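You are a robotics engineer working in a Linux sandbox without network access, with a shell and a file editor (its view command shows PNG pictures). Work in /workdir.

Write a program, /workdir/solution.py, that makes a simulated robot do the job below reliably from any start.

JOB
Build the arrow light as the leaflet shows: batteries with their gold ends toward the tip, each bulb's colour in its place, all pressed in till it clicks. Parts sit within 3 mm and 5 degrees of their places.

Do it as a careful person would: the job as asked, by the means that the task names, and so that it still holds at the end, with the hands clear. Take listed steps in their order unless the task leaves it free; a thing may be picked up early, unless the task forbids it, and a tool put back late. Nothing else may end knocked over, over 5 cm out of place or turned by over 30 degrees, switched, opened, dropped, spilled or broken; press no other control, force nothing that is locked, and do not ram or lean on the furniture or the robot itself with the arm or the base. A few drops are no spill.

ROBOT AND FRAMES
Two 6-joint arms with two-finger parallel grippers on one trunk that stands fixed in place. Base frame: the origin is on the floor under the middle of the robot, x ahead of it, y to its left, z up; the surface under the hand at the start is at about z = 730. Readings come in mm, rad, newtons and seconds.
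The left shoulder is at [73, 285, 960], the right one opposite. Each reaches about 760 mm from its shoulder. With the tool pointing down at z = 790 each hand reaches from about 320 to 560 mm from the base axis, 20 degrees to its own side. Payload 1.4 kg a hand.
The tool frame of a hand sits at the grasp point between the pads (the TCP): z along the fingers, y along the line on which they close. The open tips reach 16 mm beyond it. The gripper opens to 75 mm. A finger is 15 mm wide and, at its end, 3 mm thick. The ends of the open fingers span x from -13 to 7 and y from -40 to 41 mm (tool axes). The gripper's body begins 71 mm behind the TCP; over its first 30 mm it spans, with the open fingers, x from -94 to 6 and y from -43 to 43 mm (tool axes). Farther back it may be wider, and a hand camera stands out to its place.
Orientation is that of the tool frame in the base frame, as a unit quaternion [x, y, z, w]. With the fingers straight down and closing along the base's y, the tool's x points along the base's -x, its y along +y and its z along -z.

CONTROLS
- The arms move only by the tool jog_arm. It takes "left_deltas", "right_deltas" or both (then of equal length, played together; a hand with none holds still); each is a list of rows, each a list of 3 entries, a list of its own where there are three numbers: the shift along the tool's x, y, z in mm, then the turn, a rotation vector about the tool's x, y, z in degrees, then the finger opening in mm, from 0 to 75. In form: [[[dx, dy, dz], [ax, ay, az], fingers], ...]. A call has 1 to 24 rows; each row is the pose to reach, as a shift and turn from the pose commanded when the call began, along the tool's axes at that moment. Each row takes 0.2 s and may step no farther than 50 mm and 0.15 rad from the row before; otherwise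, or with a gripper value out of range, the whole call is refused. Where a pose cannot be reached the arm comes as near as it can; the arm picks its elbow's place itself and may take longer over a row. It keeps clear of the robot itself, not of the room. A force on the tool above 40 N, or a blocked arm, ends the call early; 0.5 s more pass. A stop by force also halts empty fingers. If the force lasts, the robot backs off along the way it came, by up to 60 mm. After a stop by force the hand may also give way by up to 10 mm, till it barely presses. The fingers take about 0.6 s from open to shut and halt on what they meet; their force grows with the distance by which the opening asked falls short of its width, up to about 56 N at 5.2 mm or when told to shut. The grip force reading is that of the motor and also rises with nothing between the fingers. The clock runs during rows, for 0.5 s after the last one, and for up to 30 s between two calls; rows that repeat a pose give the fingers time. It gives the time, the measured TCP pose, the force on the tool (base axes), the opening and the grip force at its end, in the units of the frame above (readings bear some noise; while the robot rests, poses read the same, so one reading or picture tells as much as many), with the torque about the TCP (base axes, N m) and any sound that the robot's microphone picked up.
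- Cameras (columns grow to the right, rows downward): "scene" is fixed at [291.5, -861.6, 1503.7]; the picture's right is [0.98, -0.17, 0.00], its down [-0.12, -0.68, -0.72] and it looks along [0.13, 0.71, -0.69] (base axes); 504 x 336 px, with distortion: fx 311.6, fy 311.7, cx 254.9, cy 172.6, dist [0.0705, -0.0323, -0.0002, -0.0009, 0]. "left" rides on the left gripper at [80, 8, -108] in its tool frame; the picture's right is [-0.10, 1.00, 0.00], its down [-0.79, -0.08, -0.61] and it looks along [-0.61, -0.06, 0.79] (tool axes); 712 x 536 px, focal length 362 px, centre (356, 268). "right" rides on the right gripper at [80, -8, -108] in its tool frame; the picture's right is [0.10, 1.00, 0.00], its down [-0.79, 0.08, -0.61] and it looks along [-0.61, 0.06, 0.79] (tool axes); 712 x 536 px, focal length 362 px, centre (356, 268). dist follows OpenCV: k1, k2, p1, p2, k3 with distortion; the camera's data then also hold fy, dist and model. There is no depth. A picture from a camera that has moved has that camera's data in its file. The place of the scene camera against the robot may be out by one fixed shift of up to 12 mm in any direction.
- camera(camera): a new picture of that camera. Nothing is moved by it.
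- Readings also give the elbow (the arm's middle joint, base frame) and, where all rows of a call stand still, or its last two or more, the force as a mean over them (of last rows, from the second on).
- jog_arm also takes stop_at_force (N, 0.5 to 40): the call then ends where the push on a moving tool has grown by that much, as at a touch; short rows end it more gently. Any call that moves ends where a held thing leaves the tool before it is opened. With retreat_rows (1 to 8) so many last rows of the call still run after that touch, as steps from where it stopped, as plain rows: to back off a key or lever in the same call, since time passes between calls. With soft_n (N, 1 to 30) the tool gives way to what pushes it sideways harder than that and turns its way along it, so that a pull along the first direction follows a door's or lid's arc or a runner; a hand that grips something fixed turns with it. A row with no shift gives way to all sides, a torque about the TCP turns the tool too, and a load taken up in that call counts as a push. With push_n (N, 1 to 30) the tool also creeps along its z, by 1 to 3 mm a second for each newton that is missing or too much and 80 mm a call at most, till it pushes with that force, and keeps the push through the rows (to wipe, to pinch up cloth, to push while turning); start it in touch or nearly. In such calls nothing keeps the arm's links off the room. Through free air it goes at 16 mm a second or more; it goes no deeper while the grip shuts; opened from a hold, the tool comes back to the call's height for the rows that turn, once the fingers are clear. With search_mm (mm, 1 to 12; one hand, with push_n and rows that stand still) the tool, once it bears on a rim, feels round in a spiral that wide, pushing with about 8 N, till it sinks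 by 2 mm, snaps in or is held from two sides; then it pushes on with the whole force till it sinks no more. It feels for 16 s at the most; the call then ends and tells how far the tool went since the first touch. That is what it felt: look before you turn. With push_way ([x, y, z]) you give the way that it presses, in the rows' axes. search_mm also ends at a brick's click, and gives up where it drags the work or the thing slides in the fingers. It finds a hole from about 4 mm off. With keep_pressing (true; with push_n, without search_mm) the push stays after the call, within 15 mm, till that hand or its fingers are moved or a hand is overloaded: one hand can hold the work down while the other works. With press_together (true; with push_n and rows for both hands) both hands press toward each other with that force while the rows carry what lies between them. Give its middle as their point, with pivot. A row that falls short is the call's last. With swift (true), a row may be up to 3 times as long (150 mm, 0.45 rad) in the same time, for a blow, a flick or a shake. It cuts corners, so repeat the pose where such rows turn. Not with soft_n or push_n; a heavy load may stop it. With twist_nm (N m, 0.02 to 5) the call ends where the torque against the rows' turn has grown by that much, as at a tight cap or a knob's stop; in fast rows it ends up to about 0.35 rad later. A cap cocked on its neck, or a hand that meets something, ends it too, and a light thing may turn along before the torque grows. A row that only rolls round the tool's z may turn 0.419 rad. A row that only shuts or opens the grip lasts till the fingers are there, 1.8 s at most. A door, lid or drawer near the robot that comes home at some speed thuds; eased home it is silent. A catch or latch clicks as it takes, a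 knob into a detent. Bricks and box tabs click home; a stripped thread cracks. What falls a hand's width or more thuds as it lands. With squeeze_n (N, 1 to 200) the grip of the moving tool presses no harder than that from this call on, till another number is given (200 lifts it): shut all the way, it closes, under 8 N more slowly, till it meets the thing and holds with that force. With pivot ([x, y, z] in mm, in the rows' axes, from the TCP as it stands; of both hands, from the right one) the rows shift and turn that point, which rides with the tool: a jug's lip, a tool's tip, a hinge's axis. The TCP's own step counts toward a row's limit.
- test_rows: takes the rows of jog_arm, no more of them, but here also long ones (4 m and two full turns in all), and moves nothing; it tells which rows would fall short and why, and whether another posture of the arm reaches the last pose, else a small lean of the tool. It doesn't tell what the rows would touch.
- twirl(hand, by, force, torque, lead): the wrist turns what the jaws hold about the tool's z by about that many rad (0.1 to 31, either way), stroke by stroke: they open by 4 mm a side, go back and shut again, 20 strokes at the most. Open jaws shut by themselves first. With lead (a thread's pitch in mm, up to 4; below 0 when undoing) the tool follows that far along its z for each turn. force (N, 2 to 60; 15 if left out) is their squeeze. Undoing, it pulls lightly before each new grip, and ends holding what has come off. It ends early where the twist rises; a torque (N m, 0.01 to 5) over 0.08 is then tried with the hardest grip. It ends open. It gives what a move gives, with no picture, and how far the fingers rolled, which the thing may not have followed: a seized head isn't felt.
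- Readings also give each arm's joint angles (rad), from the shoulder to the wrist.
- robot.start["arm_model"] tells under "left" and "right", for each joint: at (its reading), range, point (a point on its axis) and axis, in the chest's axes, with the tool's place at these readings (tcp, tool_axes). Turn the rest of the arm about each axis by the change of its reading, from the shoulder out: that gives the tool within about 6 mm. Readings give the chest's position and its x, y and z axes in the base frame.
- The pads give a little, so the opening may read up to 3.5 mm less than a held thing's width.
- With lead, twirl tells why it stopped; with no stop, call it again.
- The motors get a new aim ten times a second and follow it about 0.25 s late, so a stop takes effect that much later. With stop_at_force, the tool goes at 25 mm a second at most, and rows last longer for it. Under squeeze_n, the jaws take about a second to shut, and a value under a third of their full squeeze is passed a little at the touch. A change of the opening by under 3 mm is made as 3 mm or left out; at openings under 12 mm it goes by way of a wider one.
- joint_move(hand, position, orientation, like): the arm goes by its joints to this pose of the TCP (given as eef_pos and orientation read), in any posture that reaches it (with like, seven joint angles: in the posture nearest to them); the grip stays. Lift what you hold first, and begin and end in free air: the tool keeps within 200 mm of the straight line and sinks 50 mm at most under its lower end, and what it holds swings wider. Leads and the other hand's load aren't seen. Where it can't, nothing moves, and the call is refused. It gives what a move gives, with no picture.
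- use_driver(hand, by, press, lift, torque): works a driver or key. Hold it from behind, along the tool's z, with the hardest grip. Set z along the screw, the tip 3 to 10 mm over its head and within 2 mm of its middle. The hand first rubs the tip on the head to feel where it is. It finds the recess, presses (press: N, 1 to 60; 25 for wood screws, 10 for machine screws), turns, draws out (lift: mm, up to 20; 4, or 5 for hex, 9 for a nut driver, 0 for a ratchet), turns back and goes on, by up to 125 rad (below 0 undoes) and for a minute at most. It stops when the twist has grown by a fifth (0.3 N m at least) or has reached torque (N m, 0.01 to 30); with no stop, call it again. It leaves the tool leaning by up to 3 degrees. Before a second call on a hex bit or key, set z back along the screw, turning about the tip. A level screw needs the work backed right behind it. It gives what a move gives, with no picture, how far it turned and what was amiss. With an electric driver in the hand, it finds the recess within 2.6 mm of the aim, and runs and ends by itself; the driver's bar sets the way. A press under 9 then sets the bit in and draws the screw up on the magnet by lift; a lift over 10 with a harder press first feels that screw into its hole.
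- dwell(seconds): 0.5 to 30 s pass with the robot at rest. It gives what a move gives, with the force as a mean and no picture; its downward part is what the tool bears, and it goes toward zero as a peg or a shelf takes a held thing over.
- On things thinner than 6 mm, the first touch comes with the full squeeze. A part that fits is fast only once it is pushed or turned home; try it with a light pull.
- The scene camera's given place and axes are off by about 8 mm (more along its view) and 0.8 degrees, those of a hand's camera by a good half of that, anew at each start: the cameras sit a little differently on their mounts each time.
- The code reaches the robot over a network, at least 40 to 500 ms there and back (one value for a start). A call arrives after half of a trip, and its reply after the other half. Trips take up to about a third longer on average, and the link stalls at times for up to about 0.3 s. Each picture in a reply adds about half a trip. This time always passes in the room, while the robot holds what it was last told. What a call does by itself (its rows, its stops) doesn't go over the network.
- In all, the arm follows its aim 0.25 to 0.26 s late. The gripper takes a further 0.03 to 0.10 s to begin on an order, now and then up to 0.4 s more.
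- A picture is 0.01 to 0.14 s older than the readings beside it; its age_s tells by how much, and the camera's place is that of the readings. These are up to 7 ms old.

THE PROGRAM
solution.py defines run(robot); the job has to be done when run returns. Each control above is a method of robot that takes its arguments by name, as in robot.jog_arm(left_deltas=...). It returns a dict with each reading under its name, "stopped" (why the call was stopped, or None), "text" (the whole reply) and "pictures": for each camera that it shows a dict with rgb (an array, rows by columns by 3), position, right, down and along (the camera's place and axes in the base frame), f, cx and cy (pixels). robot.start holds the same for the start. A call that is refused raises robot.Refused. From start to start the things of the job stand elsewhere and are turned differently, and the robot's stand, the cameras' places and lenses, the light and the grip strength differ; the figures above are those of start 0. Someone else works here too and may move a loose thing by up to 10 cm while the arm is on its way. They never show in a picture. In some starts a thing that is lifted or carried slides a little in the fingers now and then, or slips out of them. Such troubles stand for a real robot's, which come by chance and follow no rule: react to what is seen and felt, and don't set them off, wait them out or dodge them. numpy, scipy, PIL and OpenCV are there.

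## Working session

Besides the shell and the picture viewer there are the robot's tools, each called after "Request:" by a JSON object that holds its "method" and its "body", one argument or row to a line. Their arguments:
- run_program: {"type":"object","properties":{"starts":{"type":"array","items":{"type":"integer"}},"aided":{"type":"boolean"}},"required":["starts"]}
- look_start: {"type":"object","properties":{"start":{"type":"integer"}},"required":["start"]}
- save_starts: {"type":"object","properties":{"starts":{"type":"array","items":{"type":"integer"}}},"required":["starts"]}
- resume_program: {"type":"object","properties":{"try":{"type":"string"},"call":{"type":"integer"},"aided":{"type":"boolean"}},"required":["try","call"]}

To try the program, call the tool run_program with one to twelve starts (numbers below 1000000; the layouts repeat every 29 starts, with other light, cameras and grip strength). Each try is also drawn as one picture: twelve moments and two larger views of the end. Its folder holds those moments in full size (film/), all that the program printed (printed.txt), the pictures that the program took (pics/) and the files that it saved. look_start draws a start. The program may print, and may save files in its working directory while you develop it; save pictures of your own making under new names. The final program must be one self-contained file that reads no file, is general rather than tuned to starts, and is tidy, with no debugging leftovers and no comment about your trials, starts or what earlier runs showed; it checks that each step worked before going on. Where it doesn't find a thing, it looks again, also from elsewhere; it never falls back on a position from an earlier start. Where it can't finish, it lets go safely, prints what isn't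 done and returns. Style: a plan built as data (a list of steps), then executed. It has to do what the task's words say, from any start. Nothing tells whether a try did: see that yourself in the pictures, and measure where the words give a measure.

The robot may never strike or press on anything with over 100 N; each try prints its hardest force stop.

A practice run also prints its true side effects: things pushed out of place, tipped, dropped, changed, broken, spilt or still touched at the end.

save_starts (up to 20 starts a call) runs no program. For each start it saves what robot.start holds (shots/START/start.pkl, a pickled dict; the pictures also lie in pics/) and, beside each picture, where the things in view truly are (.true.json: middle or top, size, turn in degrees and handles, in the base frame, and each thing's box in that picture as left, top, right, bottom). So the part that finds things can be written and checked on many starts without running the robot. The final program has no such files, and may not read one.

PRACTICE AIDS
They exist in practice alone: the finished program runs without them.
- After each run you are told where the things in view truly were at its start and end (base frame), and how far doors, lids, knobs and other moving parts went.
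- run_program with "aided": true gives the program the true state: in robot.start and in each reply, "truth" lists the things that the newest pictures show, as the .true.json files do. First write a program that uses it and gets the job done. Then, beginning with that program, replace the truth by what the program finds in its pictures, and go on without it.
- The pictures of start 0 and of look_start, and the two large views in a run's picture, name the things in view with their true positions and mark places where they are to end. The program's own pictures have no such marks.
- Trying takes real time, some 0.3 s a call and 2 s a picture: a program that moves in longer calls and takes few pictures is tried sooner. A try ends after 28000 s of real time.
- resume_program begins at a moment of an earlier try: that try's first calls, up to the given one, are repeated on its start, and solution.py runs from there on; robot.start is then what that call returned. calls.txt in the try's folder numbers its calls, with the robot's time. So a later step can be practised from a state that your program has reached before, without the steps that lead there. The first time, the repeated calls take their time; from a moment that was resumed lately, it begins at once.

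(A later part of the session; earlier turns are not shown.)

```bash
cd /workdir && wc -l src/*.py && cat b.sh && cat ed.py && cat tr.sh && cat cfg.py && cat src/job.py
```

```text
   235 src/arm.py
   135 src/cal.py
   109 src/dev.py
   661 src/job.py
   138 src/kin.py
   249 src/parts.py
   154 src/plan.py
   178 src/see.py
   118 src/shapes.py
   295 src/vis.py
  2272 total
#!/bin/bash
cd /workdir; for f in kin vis shapes cal arm see parts plan job; do [ -f src/$f.py ] && { cat src/$f.py; echo; echo; }; done > solution.py
cat src/dev.py $@ >> solution.py; python3 -m py_compile solution.py
def sub(f,a,b,n=1):
    f='/workdir/src/'+f+'.py';s=open(f).read(); assert s.count(a)>=1,(f,a); assert n==0 or s.count(a)==n,(f,a,s.count(a)); open(f,'w').write(s.replace(a,b))
def cut(f,a,b,new):
    f='/workdir/src/'+f+'.py';s=open(f).read(); assert s.count(a)==1,(f,a,s.count(a)); i=s.index(a); j=s.index(b,i+1); open(f,'w').write(s[:i]+new+s[j:])
#!/bin/bash
# run start from to [filter]
awk -v a=$3 -v b=$4 '$1+0>=a && $1+0<=b && $1 ~ /^[0-9]+$/' runs/$(printf %03d $1)_start$2/trace.txt | grep -v -E "${5:-XXXX}" | sed -E "s/\['attempt.*, ('[^']*', '[^']*')\]/\1/; s/the commanded pose.*//; s/  +/ /g" | cut -c1-175
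last=99
# ---------------------------------------------------------------- the plan

Step = namedtuple('Step', 'name kind seat')
Step.__doc__ = """One thing to do. seat is the part's pose in the case once it is pressed in."""


def bulb(colour, where, u, v):
    return Step(f'{colour} bulb {where}', colour, pose(p=(u, v, 59.5)))


PLAN = [
    Step('case', 'case', None),
    Step('battery at the tail', 'battery', pose(ry(90), (*CRADLES[0], 21))),
    Step('battery in the middle', 'battery', pose(ry(90), (*CRADLES[1], 21))),
    Step('face', 'face', pose(p=(0, 0, CASE_RIM))),
    Step('knob', 'knob', pose(p=(*SHAFT, 48))),
    Step('plaque', 'plaque', pose(p=(-64.5, 0, 45))),
    bulb('red', 'at the tail', -114.5, -33),
    bulb('red', 'at the neck', -14.5, 33),
    bulb('red', 'on the wing', 49.5, -52),
    bulb('yellow', 'right of the plaque', -64.5, -33),
    bulb('yellow', 'left of the plaque', -64.5, 33),
    bulb('yellow', 'at the tip', 105.5, 0),
    bulb('blue', 'at the tail', -114.5, 33),
    bulb('blue', 'at the neck', -14.5, -33),
    bulb('blue', 'on the wing', 49.5, 52)]

Fitting = namedtuple('Fitting', 'hands hover entry rest top straddle')
Fitting.__doc__ = """How a kind of part goes in. hover, entry and rest are heights over its seat: for a last look, where it meets
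its place, and where it lies till pressed. The fingers press on it top above its middle, straddle apart."""
FITTINGS = {
    'battery': Fitting(('right', 'left'), 50, 14, 6, 5.7, 8),
    'face': Fitting(('left',), 40, 8, 0, None, None),
    'knob': Fitting(('left', 'right'), 38, 11, 1, 10, 8),
    'plaque': Fitting(('right', 'left'), 35, 8, 1, 7, 12),
    **{kind: Fitting(('right', 'left'), 37, 15, 1, 13.3, 12) for kind in COLOUR_CHANNEL}}
WEIGHTS = {'case': 7.4, 'face': 2.6}
CARRY_HEIGHTS = {'case': 92, 'face': 78}
USUAL_GRIPS = {'battery': pose(ry(-90), (PAD_MIDDLE, 0, 10)), 'knob': pose(ry(180), (PAD_MIDDLE, 0, 9)),
               'plaque': pose(ry(180), (PAD_MIDDLE, 0, 10)), **{kind: pose(ry(217), (PAD_MIDDLE, 0, 7)) for kind in COLOUR_CHANNEL}}
SURROUNDINGS = np.vstack([ring(r, 0, 12) for r in (4, 25, 48, 85)])
SURROUNDINGS_WEIGHT = np.repeat([9, 9, 3, .3], 12)
FINGERTIPS, FLEX = np.array([1., 0, 15.5]), .27
ROUNDS = {  # where each hand looks first: place, distance and turn of the hand
    'left': [(400, 430, 400, -30), (520, 330, 330, 60), (560, 120, 400, -60), (450, 0, 380, 0)],
    'right': [(380, -480, 400, 30), (500, -300, 330, 90), (640, -250, 400, 0), (480, -280, 330, -90), (540, -60, 400, 60), (380, -100, 400, 0)]}
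Held = namedtuple('Held', 'part hold G')


def pressings(step, C):
    """The tool's poses, with their costs, from which the fingertips press the step's part into the case at C."""
    fitting = FITTINGS[step.kind]
    yaw, lean = combinations(range(0, 360, 180 if step.kind == 'battery' else 15), (0, -10, 10, 20))
    top = (C @ step.seat)[:3, 3] + (fitting.rest + fitting.top) * UP
    return pinned(C[:3, :3] @ down(yaw, lean), FINGERTIPS, top), (lean / 10) ** 2


def arrow(C, steps):
    """The case at C with the steps' parts in it, as (blocks, pose)."""
    closed = any(step.kind == 'face' for step in steps)
    return [((CLOSED if closed else LARGE['case'][0]).blocks, C)] + [
        (SHAPES[step.kind].blocks, C @ step.seat) for step in steps if step.kind in LYING]


def working_poses():
    """For all putting in and pressing: the hand, the tool's poses in the case's frame, and their costs."""
    home, found = pose(p=(400, 0, TABLE)), []
    for i, step in enumerate(PLAN):
        if step.kind in LYING:
            ground, fitting = Ground(arrow(home, PLAN[:i])), FITTINGS[step.kind]
            G, flips = USUAL_GRIPS[step.kind], (0, 180) if step.kind in ('battery', 'plaque') else (0,)
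            inserts = [placings(step.kind, raised(home @ step.seat, fitting.rest), pose(rz(flip) @ G[:3, :3], G[:3, 3])) for flip in flips]
            for (tools, cost), opening in ((map(np.concatenate, zip(*inserts)), HOLDS[step.kind][0].width + 7),
                                           (pressings(step, home), fitting.straddle)):
                room = np.array([ground.room(X) for X in apply(tools, hand_points(opening))])
                cost = np.where(room < 0, np.inf, cost + 6 / np.maximum(room, 1))
                good = np.flatnonzero(cost < cost.min() + 3)
                good = good[::len(good) // 30 + 1]
                found.append((fitting.hands[0], inv(home) @ tools[good], cost[good] - cost.min()))
    return found


# ---------------------------------------------------------------- doing the job

class Job:
    """Knows where everything is, and works through the steps."""

    def __init__(self, robot):
        self.sight = Sight()
        self.cal = self.sight.cal
        self.arms = {hand: Arm(robot, hand, self.cal) for hand in SIDE}
        self.arm, self.held, self.face_board, self.bare = self.arms['right'], None, None, None
        self.loose, self.placed, self.clicked = [], [], []
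        self.working_poses = working_poses()

    # ------------------------------------------------------------ knowing where things are

    @property
    def case(self):
        return self.cal.thing('case')

    def furniture(self, case=True):
        things = arrow(self.case, self.placed) if case and 'case' in self.cal.height else []
        things += [(LARGE['board'][0].blocks, self.cal.thing('board'))] if 'board' in self.cal.height else []
        return things + ([] if self.face_board is None else [(FACE_BOARD, self.face_board)])

    def ground(self, without=None, case=True):
        return Ground(self.furniture(case) + [(SHAPES[part.kind].blocks, part.T) for part in self.loose if part is not without])

    def use(self, hand):
        """Gives that arm, with the other one out of the way."""
        if self.arm.hand != hand:
            self.arm.travel(REST[self.arm.hand])
            self.arm = self.arms[hand]
            self.arm.sure = False
        return self.arm

    def look(self):
        """Takes a picture, and follows the case and the bulb board in it."""
        view = self.sight.view(self.arm.hand, self.arm.picture())
        rest, behind_face = view.without(self.fitted()), self.held is not None and self.held.part.kind == 'face'
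        if behind_face:
            rest.mask &= cv2.dilate(view.colour('teal').astype(np.uint8), np.ones((5, 5), np.uint8)) == 0
        elif self.held:
            rest = rest.without([(self.blocks(self.held.part.kind), view.tool @ self.held.G)])
        for name in ('case', 'board'):
            self.sight.track(rest, name, 35 if behind_face else 70)
        self.sight.aim(view)
        return view

    def fitted(self):
        return arrow(self.case, self.placed)[1:] if self.placed else []

    @staticmethod
    def blocks(kind):
        return (LARGE['case'][0] if kind == 'case' else SHAPES[kind]).blocks

    def look_at(self, target, distance, **how):
        self.arm.travel(self.arm.viewpoint(target, distance, **how))
        return self.look()

    def sweep(self, hands):
        """Views of the table from all the places that the hands can look from."""
        for (distance, spin), hand in itertools.product(((330, 0), (260, 60), (280, -60)), hands):
            for x, y in [(330, 60), (520, 60), (660, 200), (500, 260), (330, 260), (230, 350), (380, 480), (560, 480)]:
                try:
                    self.use(hand)
                    yield self.look_at((x, y * SIDE[hand], TABLE), distance, spin=spin * SIDE[hand])
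                except Failed:
                    continue

    def note_parts(self, view, around=None):
        """Brings the list of loose parts up to date from the view, or its part round a place; gives those that it shows."""
        def wanted(X, radius=110):
            return around is None or np.linalg.norm((X - around)[:2]) < radius

        def in_full_view(part):
            return view.distance(part.place) < 340 and view.free(view.sees(part.place + ring(20, 0, 6))).all()

        view = view.without(self.fitted())
        found = find_parts(view, {step.kind for step in PLAN[1:] if step not in self.placed}, Ground(self.furniture()), wanted)
        gone = [old for old in self.loose if any(old.overlaps(new) and in_full_view(new) for new in found)
                or (around is not None and wanted(old.place, 85) and in_full_view(old))]
        self.loose = distinct(found + [old for old in self.loose if old not in gone])
        return [part for part in found if part in self.loose]

    def survey(self):
        """Looks over the table with both hands, which also calibrates them."""
        views = []
        for hand, names in (('left', ('face', 'case')), ('right', ('board', 'case'))):
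            arm, shots = self.use(hand), []
            for x, y, distance, spin in ROUNDS[hand]:
                arm.travel(arm.viewpoint((x, y, TABLE), distance, spin))
                shots.append(arm.picture())
            views += self.sight.survey(hand, shots, names)
        if 'face' in self.cal.height:
            self.face_board = raised(self.cal.thing('face'), TABLE - self.cal.height['face'])
        self.bare = bare_table(views)
        for view in views:
            self.note_parts(view)

    def find_case(self):
        """Looks at the case, wherever it is now."""
        if 'case' in self.cal.height:
            for distance, spin in ((290, None), (380, 45), (380, -45)):
                if 'case' in self.look_at(self.case[:3, 3] + 30 * UP, distance, spin=spin).found:
                    return
        if not any('case' in view.found for view in self.sweep([self.arm.hand] if self.held else ['right', 'left'])):
            raise Lost('the case is not to be seen')

    def find(self, kind):
        """A loose part of that kind, just seen from close by."""
        hands = FITTINGS[kind].hands
        views = self.sweep(hands)
        while True:
            known = [part for part in self.loose if part.kind == kind]
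            if known:
                part = min(known, key=lambda p: (p.snags, -p.score))
                self.use(hands[-1] if part.place[1] * SIDE[hands[0]] < -170 else hands[0])
                if part := self.inspect(part):
                    return part
            elif view := next(views, None):
                self.note_parts(view)
            else:
                raise Lost(f'no {kind} is to be seen')

    def inspect(self, part):
        """The part as seen from close by, or None if it is not there."""
        self.loose.remove(part)
        unlike = None
        for distance in (320, 380) if part.kind == 'face' else (215, 260):
            view = self.look_at(part.place, distance, unlike=unlike)
            same = [new for new in self.note_parts(view, part.place) if new.kind == part.kind]
            if same:
                new = min(same, key=lambda p: np.linalg.norm(p.place - part.place))
                new.snags = part.snags
                return new
            unlike = unit(part.place - view.camera[:3, 3])
        return None

    # ------------------------------------------------------------ taking, carrying and letting go

    def close_on(self, part, grasp):
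        """Goes down on the part from above, grips it and checks the grip."""
        arm, hold = self.arm, grasp.hold
        arm.reach(raised(grasp.tool, 24), 8)
        arm.reach(grasp.tool, 5)
        if self.height_over(grasp.tool) > 6.5:
            raise Failed(f'the fingers did not get down round the {part.kind}')
        arm.grip(0)
        self.held = Held(part, hold, pinched(part.kind, hold, inv(arm.pose) @ part.T))
        self.check_grip()
        G = self.held.G
        arm.bear([apply(G, block) for block in self.blocks(part.kind)], WEIGHTS.get(part.kind, 0), apply(G, (-12, 0, 0)))
        self.loose = [other for other in self.loose if other is not part]
        arm.move(raised(grasp.tool, 45), 6)

    def gripping(self):
        width = self.held.hold.width
        return max(width - 5, 1.2) < self.arm.width < width + 4

    def check_grip(self):
        if not self.gripping():
            raise Failed(f'the {self.held.part.kind} is not in the fingers')

    def feel(self, view):
        """Measures in the view how the part sits in the fingers."""
        self.check_grip()
        part, hold, G = self.held
        view = view.from_tool(self.cal.mount(view.hand), self.arm.width)
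        self.held = Held(part, hold, in_hand(view, part.kind, G))

    def let_go(self):
        arm = self.arm
        arm.grip(min(max(arm.width + 8, 12), 75))
        arm.bear()
        self.held = None
        arm.move(raised(arm.pose, 38), 7)

    def way_for(self, arm, kind, P, Q, G):
        """The tool's poses on a way along which the arm can carry a large thing from P to Q, or None."""
        for way in carry_ways(P, Q, TABLE + CARRY_HEIGHTS[kind]):
            if reaches_along(arm, np.concatenate([way, [Q]]) @ inv(G)):
                return way @ inv(G)
        return None

    def bring(self, tool):
        """Takes what the hand holds to that pose of the tool."""
        arm, (part, _, G) = self.arm, self.held
        if part.kind in WEIGHTS and np.linalg.norm((arm.pose @ G - tool @ G)[:2, 3]) > 15:
            way = self.way_for(arm, part.kind, arm.pose @ G, tool @ G, G)
            if way is None:
                raise Failed(f'no way to carry the {part.kind}')
            arm.move(way[0], 8)
            if trouble := arm.follow(list(arm.joints(way))):
                raise Failed(trouble)
            arm.move(tool, 8)
            arm.sync(arm.aim)
        elif np.linalg.norm(gap(arm.pose, tool) * [50, 50, 50, 1, 1, .5]) < 25 and arm.sure:
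            arm.move(tool, 8)
        else:
            arm.travel(tool)
        self.check_grip()

    def put_down(self, tool):
        """Lowers what the hand holds onto the table, and lets go."""
        self.arm.reach(raised(tool, 10), 7)
        self.arm.move(tool, 3)
        self.let_go()
< truncated lines 313-391 >
...      """Carries the case to goal, or as far toward it as one grasp allows."""
        C, ground = self.case, self.ground()
        holds = sorted(((cost, arm, Grasp(hold, tool, cost)) for arm in self.arms.values() for hold, tools, costs in grasps('case', C)
                        for cost, tool in itertools.islice(feasible(arm, ground, tools, costs, hold.opening, 90), 60)), key=lambda h: h[0])
        stops = sorted(self.free_places(range(300, 501, 25), range(0, 360, 20))[0], key=lambda Q: np.linalg.norm(apply(Q - goal, CASE_FOOT)))
        for Q in [goal] + stops[:150]:
            for _, arm, grasp in holds:
                G = inv(grasp.tool) @ C
                if strain(arm, Q @ inv(G), 90) < 2 and self.way_for(arm, 'case', C, Q, G) is not None:
                    self.use(arm.hand).opening = grasp.hold.opening
                    arm.travel(raised(grasp.tool, 55))
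                    if 'case' not in self.look().found or np.linalg.norm((self.case - C)[:3, 3]) > 15:
                        return
                    self.close_on(Part('case', self.case), grasp._replace(tool=self.case @ inv(G)))
                    self.bring(raised(Q @ inv(self.held.G), 30))
                    self.put_down(raised(Q @ inv(self.held.G), -3))
                    return self.cal.place('case', Q, 5, 8)
        raise Failed('no way to move the case')

    # ------------------------------------------------------------ the small parts

    def placing(self, arm, ground, step, G):
        """The best (cost, pose) of the tool for putting in the step's part when it is held as G, or None."""
        fitting = FITTINGS[step.kind]
        tools, cost = placings(step.kind, raised(self.case @ step.seat, fitting.rest), G)
        if step.kind == 'face':
            return cost[0], tools[0]
        if self.held:
            cost = cost + .5 * np.abs(arm.joints(tools) - arm.q).max(1)
        return cheapest(feasible(arm, ground, tools, cost, HOLDS[step.kind][0].width + 7, fitting.hover, 0), 12)

    def direct_grasp(self, arm, ground, step, P, among=12):
        """The best grasp on a part at P with which it can go straight into its place, or None."""
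        options = []
        for hold, tools, costs in grasps(step.kind, P):
            fit = suits(step.kind, inv(tools) @ P) & (hold.closing is not UP)
            for cost, tool in itertools.islice(feasible(arm, ground, tools[fit], costs[fit], hold.opening, 45), among):
                if onward := self.placing(arm, ground, step, pinched(step.kind, hold, inv(tool) @ P)):
                    options.append((cost + onward[0], Grasp(hold, tool, cost + onward[0])))
        return options and cheapest(options, len(options))[1] or None

    def any_grasp(self, arm, ground, part):
        for least in (1.5, 0):
            options = [(best[0], Grasp(hold, best[1], best[0])) for hold, tools, costs in grasps(part.kind, part.T)
                       if (best := cheapest(feasible(arm, ground, tools, costs, hold.opening, 45, least), 60))]
            if options:
                return cheapest(options)[1]
        return None

    def choose_grasp(self, step, part):
        """The grasp for the part, and whether it takes the part straight to its place."""
        if part.kind == 'face':
            return self.face_grasp(part, self.case), True
        ground = self.ground(without=part)
        sure_of_it = part.flat or part.kind not in COLOUR_CHANNEL or part.snags
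        grasp = self.direct_grasp(self.arm, ground, step, part.T) if sure_of_it else None
        return (grasp, True) if grasp else (self.any_grasp(self.arm, ground, part), False)

    def pick_up(self, step, part):
        """Picks the part up; tells whether it is held so that it can go in."""
        arm = self.arm
        grasp, direct = self.choose_grasp(step, part)
        for _ in range(3):
            if grasp is None:
                break
            arm.opening = grasp.hold.opening
            arm.travel(raised(grasp.tool, 45))
            view, before = self.look(), part.T
            if not refit(view.without(self.fitted()), part, Ground(self.furniture())):
                raise Failed(f'the {part.kind} is not where it was')
            tool = followed(grasp, before, part)
            if np.linalg.norm(gap(grasp.tool, tool) * [50, 50, 50, 1, 1, 1]) < 16 and arm.margin(tool) > .05:
                self.close_on(part, grasp._replace(tool=tool))
                self.feel(self.look())
                return direct
            grasp, direct = self.choose_grasp(step, part)
        raise Failed(f'no way to take the {part.kind}')

    def set_aside(self, step=None):
        """Lays the part down in the open, if possible so that the next grasp takes it to the step's place."""
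        arm, (part, hold, G) = self.arm, self.held
        if part.kind in WEIGHTS:
            self.bring(raised(part.T @ inv(G), 30))
            self.put_down(part.T @ inv(G))
            self.loose += [part] if part.kind == 'face' else []
            return
        ground = self.ground()
        x, y, yaw = combinations(range(250, 431, 30), SIDE[arm.hand] * np.arange(130, 491, 40), range(0, 360, 20))
        spots = pose(rz(yaw), np.c_[x, y, np.full(len(x), TABLE)])
        crowding = (ground.heights(apply(spots, SURROUNDINGS))[-1] > TABLE) @ SURROUNDINGS_WEIGHT
        usual = (spots @ LYING[part.kind]) @ inv(USUAL_GRIPS[part.kind])
        bare = self.bare[tuple(np.round((np.c_[x, y] - GRID[0, 0]) / 5).astype(int).T)]
        cost = crowding + np.minimum(strain(arm, usual, 45), 6) + np.abs(x - 330) / 100 + np.abs(np.abs(y) - 300) / 200
        cost += np.maximum(80 - bare, 0) ** 2 / 200
        options = []
        for i in np.argsort(cost)[:400]:
            P = spots[i] @ LYING[part.kind]
            if best := cheapest(feasible(arm, ground, *placings(part.kind, P, G), hold.opening, 45, 0), 3):
                onward = step and self.direct_grasp(arm, ground, step, P, 3)
                options.append((cost[i] + best[0] + (onward.cost if onward else 30), best[1], P))
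                if len(options) > 60 or sum(option[0] < 30 for option in options) > 8:
                    break
        if not options:
            raise Failed(f'nowhere to lay the {part.kind}')
        _, tool, P = cheapest(options, len(options))
        arm.travel(raised(tool, 35))
        self.feel(self.look())
        tool = pinned(tool[:3, :3], self.held.G[:3, 3], P[:3, 3])
        lowest = min(apply(tool @ self.held.G, block)[:, 2].min() for block in SHAPES[part.kind].blocks)
        self.put_down(raised(tool, TABLE - lowest))
        self.loose.append(Part(part.kind, P, 1000, part.snags))

    def fetch(self, step):
        """Ends with a part for the step in the hand, held so that it can go in."""
        for _ in range(4):
            part = self.find(step.kind)
            try:
                if self.pick_up(step, part):
                    return
            except Failed:
                part.snags += 1
                raise
            self.set_aside(step)
        raise Failed(f'the {step.kind} does not lie right')

    def look_past_face(self, tool):
        """Looks at the case from beside that pose of the tool, since the face hides it from there."""
        across = unit(turn(tool[:3, :3], self.held.G[:3, 3] * [0, 1, 0]) * [1, 1, 0])
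        for beside in pose(p=np.outer((95, 65, -60), across) + 25 * UP) @ tool:
            if np.isfinite(strain(self.arm, beside)) and self.way_for(self.arm, 'face', self.arm.pose @ self.held.G, beside @ self.held.G, self.held.G) is not None:
                self.bring(beside)
                if 'case' in self.look().found:
                    return
        self.find_case()

    def line_up(self, step, ahead, twist):
        """Hovers over the part's place till case and part are seen as expected; gives the tool's pose at rest.

        The aim is off by ahead along the fingers' breadth and by twist degrees."""
        fitting, last = FITTINGS[step.kind], None
        for looks in range(6):
            best = self.placing(self.arm, self.ground(), step, self.held.G)
            if best is None:
                raise Failed(f'the {step.kind} cannot go in as it is held')
            tool = best[1]
            if last is not None and np.linalg.norm(gap(last, tool) * [40, 40, 40, 1, 1, 1]) < 8:
                point = self.held.G[:3, 3]
                return pinned(rz(twist) @ tool[:3, :3], point, apply(tool, point) + ahead * unit(tool[:3, 0] * [1, 1, 0]))
            if step.kind == 'face' and looks == 0:
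                self.look_past_face(raised(tool, fitting.hover))
                continue
            last = tool
            self.bring(raised(tool, fitting.hover - fitting.rest))
            view = self.look()
            self.feel(view)
            if 'case' not in view.found and step.kind != 'face':
                self.find_case()
                last = None
        raise Failed(f'the {step.kind} does not line up')

    def height_over(self, tool):
        """How far the hand is above that pose, allowing for the arm's give."""
        return self.arm.pose[2, 3] - tool[2, 3] + FLEX * max(self.arm.force[2], 0)

    def lower(self, step, tool):
        """Lowers the part to its rest, feeling for the way in if it lands on a rim; tells whether it got there."""
        arm, depth = self.arm, FITTINGS[step.kind].entry - FITTINGS[step.kind].rest
        arm.reach(raised(tool, depth + 7), 5)
        for height in np.linspace(depth, -2, int(depth / 6) + 2)[1:]:
            arm.move(raised(tool, height), 4)
            if self.height_over(tool) > max(height + 4.5, depth / 2):
                arm.push(9, search_mm=5)
                break
        sunk = self.height_over(tool) < depth / 2
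        arm.ease()
        self.cal.loosen('case', .3, 1)
        return sunk

    def put_in(self, step):
        """Puts the held part in its place and lets go."""
        for ahead, twist in ((0, 0), (0, .7), (0, -.7), (3, 0), (-3, 0)):
            clicks = self.arm.clicks
            tool = self.line_up(step, ahead, twist)
            if self.lower(step, tool):
                self.placed.append(step)
                self.clicked += [step] * (self.arm.clicks > clicks)
                self.sight.close(step.kind == 'face' or self.sight.closed)
                return self.let_go()
            self.arm.move(raised(self.arm.pose, 20), 5)
        self.held.part.snags += 1
        raise Failed(f'the {step.kind} does not go in')

    def shows(self, view, step):
        """Whether the view shows the step's part in its place."""
        if step.kind == 'face':
            return 'case' in view.found
        others = [(SHAPES[other.kind].blocks, self.case @ other.seat) for other in self.placed
                  if other is not step and other.kind in COLOUR_CHANNEL]
        rest = 0 if step in self.clicked else FITTINGS[step.kind].rest
        return is_at(view.without(others), step.kind, raised(self.case @ step.seat, rest))

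    def confirm(self, step):
        """Makes sure, from up to three places, that the step's part is in its place."""
        for distance, spin in ((200, None), (230, 60), (230, -60)):
            if self.shows(self.look_at((self.case @ step.seat)[:3, 3], distance + 90 * (step.kind == 'face'), spin=spin), step):
                return
        self.placed.remove(step)
        self.clicked = [other for other in self.clicked if other is not step]
        self.sight.close(PLAN[3] in self.placed)
        self.loose.append(Part(step.kind, raised(self.case @ step.seat, 8), 1000))
        raise Failed(f'the {step.name} is not in its place')

    def press_home(self, step, hard):
        """Presses on the part, harder and harder, till it clicks."""
        fitting = FITTINGS[step.kind]
        arm, seen = self.use(fitting.hands[0]), False
        arm.opening = fitting.straddle
        for _ in range(3):
            C, ground = self.case, Ground(arrow(self.case, [other for other in self.placed if other is not step]))
            tools, cost = pressings(step, C)
            best = cheapest(feasible(arm, ground, tools, cost + .5 * np.abs(arm.joints(tools) - arm.q).max(1), arm.opening, 30, 0))
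            if best is None:
                raise Failed(f'no way to press the {step.kind}')
            arm.travel(raised(best[1], 30))
            view = self.look()
            if 'case' not in view.found:
                self.find_case()
            elif seen := np.linalg.norm((self.case - C)[:3, 3]) < 10:
                break
        if not seen:
            raise Failed('the case is not to be seen')
        tool, clicks = self.case @ inv(C) @ best[1], arm.clicks
        if not self.shows(view, step):
            self.confirm(step)
            arm.travel(raised(tool, 30))
        arm.reach(raised(tool, 9), 5)
        arm.move(raised(tool, 1), 3)
        for force in (6, 11, 16, 20, 24, 27, 30):
            if arm.press(tool, FINGERTIPS, force) or arm.clicks > clicks or abs(self.height_over(tool)) > 7:
                break
        if hard and arm.clicks == clicks and abs(self.height_over(tool)) < 7:
            arm.push(30)
        self.clicked += [step] * (arm.clicks > clicks)
        arm.ease()
        arm.move(raised(arm.pose, 30), 7)
        self.cal.loosen('case', .3, 1)

    # ------------------------------------------------------------ the steps

    def attempt(self, step):
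        if step.kind == 'case':
            if not self.sight.white:
                self.survey()
            return self.place_case()
        if step not in self.placed:
            self.fetch(step)
            self.put_in(step)
        for hard in (False, True, True):
            if step.kind == 'face' or step in self.clicked:
                break
            self.press_home(step, hard)
        self.confirm(step)
        if step.kind != 'face' and step not in self.clicked:
            print(f'The {step.name} is in place and pressed, but no click was heard.')

    def do(self, step):
        """Tries the step till it has worked; tells whether it has."""
        patience = 10
        while patience > 0:
            try:
                self.attempt(step)
                return True
            except Failed as trouble:
                print(f'{step.name}: {trouble}')
                patience -= 5 if isinstance(trouble, Lost) else 1
                self.recover()
        return False

    def finish(self):
        """Takes both hands away."""
        for arm in (self.arm, self.arms['left' if self.arm.hand == 'right' else 'right']):
            try:
                arm.sure = False
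                arm.travel(REST[arm.hand])
            except Failed as trouble:
                print(f'The {arm.hand} hand did not get clear: {trouble}')


def run(robot):
    job = Job(robot)
    done = list(itertools.takewhile(job.do, PLAN))
    job.finish()
    left = [step.name for step in PLAN[len(done):]]
    print('Not done: ' + ', '.join(left) if left else 'The arrow light is built.')
```

```bash
cd /workdir && sed -n 292,385p src/job.py
```

```text
        """After a failure: lets go safely of what is held, and takes the hand up."""
        arm = self.arm
        try:
            if not arm.sure:
                arm.ease()
            if self.held and self.gripping():
                arm.move(raised(arm.pose, 25), 6)
                self.set_aside()
            elif self.held:
                self.drop_it()
            elif arm.pose[2, 3] < CLEAR:
                arm.move(raised(arm.pose, 35), 7)
        except Failed:
            if self.held:
                self.drop_it()

    def drop_it(self):
        """Opens the hand, low over the table if something is in it, and notes where the part should be."""
        arm, (part, _, G) = self.arm, self.held
        place = arm.pose @ G
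        try:
            if arm.width > 1.2 and place[2, 3] > TABLE + 35:
                arm.push(3)
                arm.ease()
            self.let_go()
        except Failed:
            self.held = None
        if part.kind != 'case' and part not in self.loose:
            self.loose.append(Part(part.kind, raised(place, TABLE + 15 - place[2, 3]), 1000, part.snags))

    # ------------------------------------------------------------ the case

    def awkwardness(self, C):
        """How hard the arms would find the work with the case at each of the poses C."""
        total = np.zeros(len(C))
        for hand, tools, cost in self.working_poses:
            still = np.isfinite(total)
            total[still] += (strain(self.arms[hand], C[still, None] @ tools, 40) + cost).min(1)
        return total

    def face_grasp(self, face, C):
        """The best grasp with which the left hand can put the face on the case at C, or None."""
        arm, ground, seat = self.arms['left'], Ground([(SHAPES['face'].blocks, face.T)]), C @ PLAN[3].seat
        options = [cheapest(((cost, Grasp(hold, tool, cost)) for cost, tool in
                             feasible(arm, ground, tools, costs + strain(arm, seat @ inv(face.T) @ tools, 45), hold.opening, 50, 0)
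                             if self.way_for(arm, 'face', face.T, seat, inv(tool) @ face.T) is not None), 3)
                   for hold, tools, costs in grasps('face', face.T)]
        best = cheapest(filter(None, options))

    def free_places(self, xs, yaws):
        """The poses at which the case would stand free, and the room round it at each."""
        x, y, yaw = combinations(xs, range(-100, 161, 20), yaws)
        ground, places = self.ground(case=False), pose(rz(yaw), np.c_[x, y, np.full(len(x), TABLE)])
        feet = apply(places, CASE_FOOT)
        room = np.array([ground.room(X) for X in feet])
        free = (feet[..., 0].min(1) > STAND_FRONT) & (feet[..., 0].max(1) < LEAFLET) & (room >= 9)
        return places[free], room[free]

    def place_case(self):
        """Stands the case where both arms can do all the work on it."""
        for _ in range(5):
            self.find_case()
            faces = [part for part in self.loose if part.kind == 'face']
            face = max(faces, key=lambda part: part.score) if faces else self.find('face')
            places, room = self.free_places(range(280, 421, 15), range(0, 360, 12))
            rating = self.awkwardness(places) + 30 / room + 2 * (1 - places[:, :3, 0] @ self.case[:3, 0])
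            best = next((i for i in np.argsort(rating)[:60] if np.isfinite(rating[i]) and self.face_grasp(face, places[i])), None)
            if self.awkwardness(self.case[None])[0] < (np.inf if best is None else rating[best] + 5) and self.face_grasp(face, self.case):
                return
            if best is None:
                raise Failed('no room for the case')
            self.move_case(places[best])
        raise Failed('the case does not stay in place')

    def move_case(self, goal):
        """Carries the case to goal, or as far toward it as one grasp allows."""
        C, ground = self.case, self.ground()
        holds = sorted(((cost, arm, Grasp(hold, tool, cost)) for arm in self.arms.values() for hold, tools, costs in grasps('case', C)
                        for cost, tool in itertools.islice(feasible(arm, ground, tools, costs, hold.opening, 90), 60)), key=lambda h: h[0])
        stops = sorted(self.free_places(range(300, 501, 25), range(0, 360, 20))[0], key=lambda Q: np.linalg.norm(apply(Q - goal, CASE_FOOT)))
        for Q in [goal] + stops[:150]:
            for _, arm, grasp in holds:
                G = inv(grasp.tool) @ C
                if strain(arm, Q @ inv(G), 90) < 2 and self.way_for(arm, 'case', C, Q, G) is not None:
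                    self.use(arm.hand).opening = grasp.hold.opening
                    arm.travel(raised(grasp.tool, 55))
                    if 'case' not in self.look().found or np.linalg.norm((self.case - C)[:3, 3]) > 15:
                        return
                    self.close_on(Part('case', self.case), grasp._replace(tool=self.case @ inv(G)))
                    self.bring(raised(Q @ inv(self.held.G), 30))
                    self.put_down(raised(Q @ inv(self.held.G), -3))
                    return self.cal.place('case', Q, 5, 8)
        raise Failed('no way to move the case')
```

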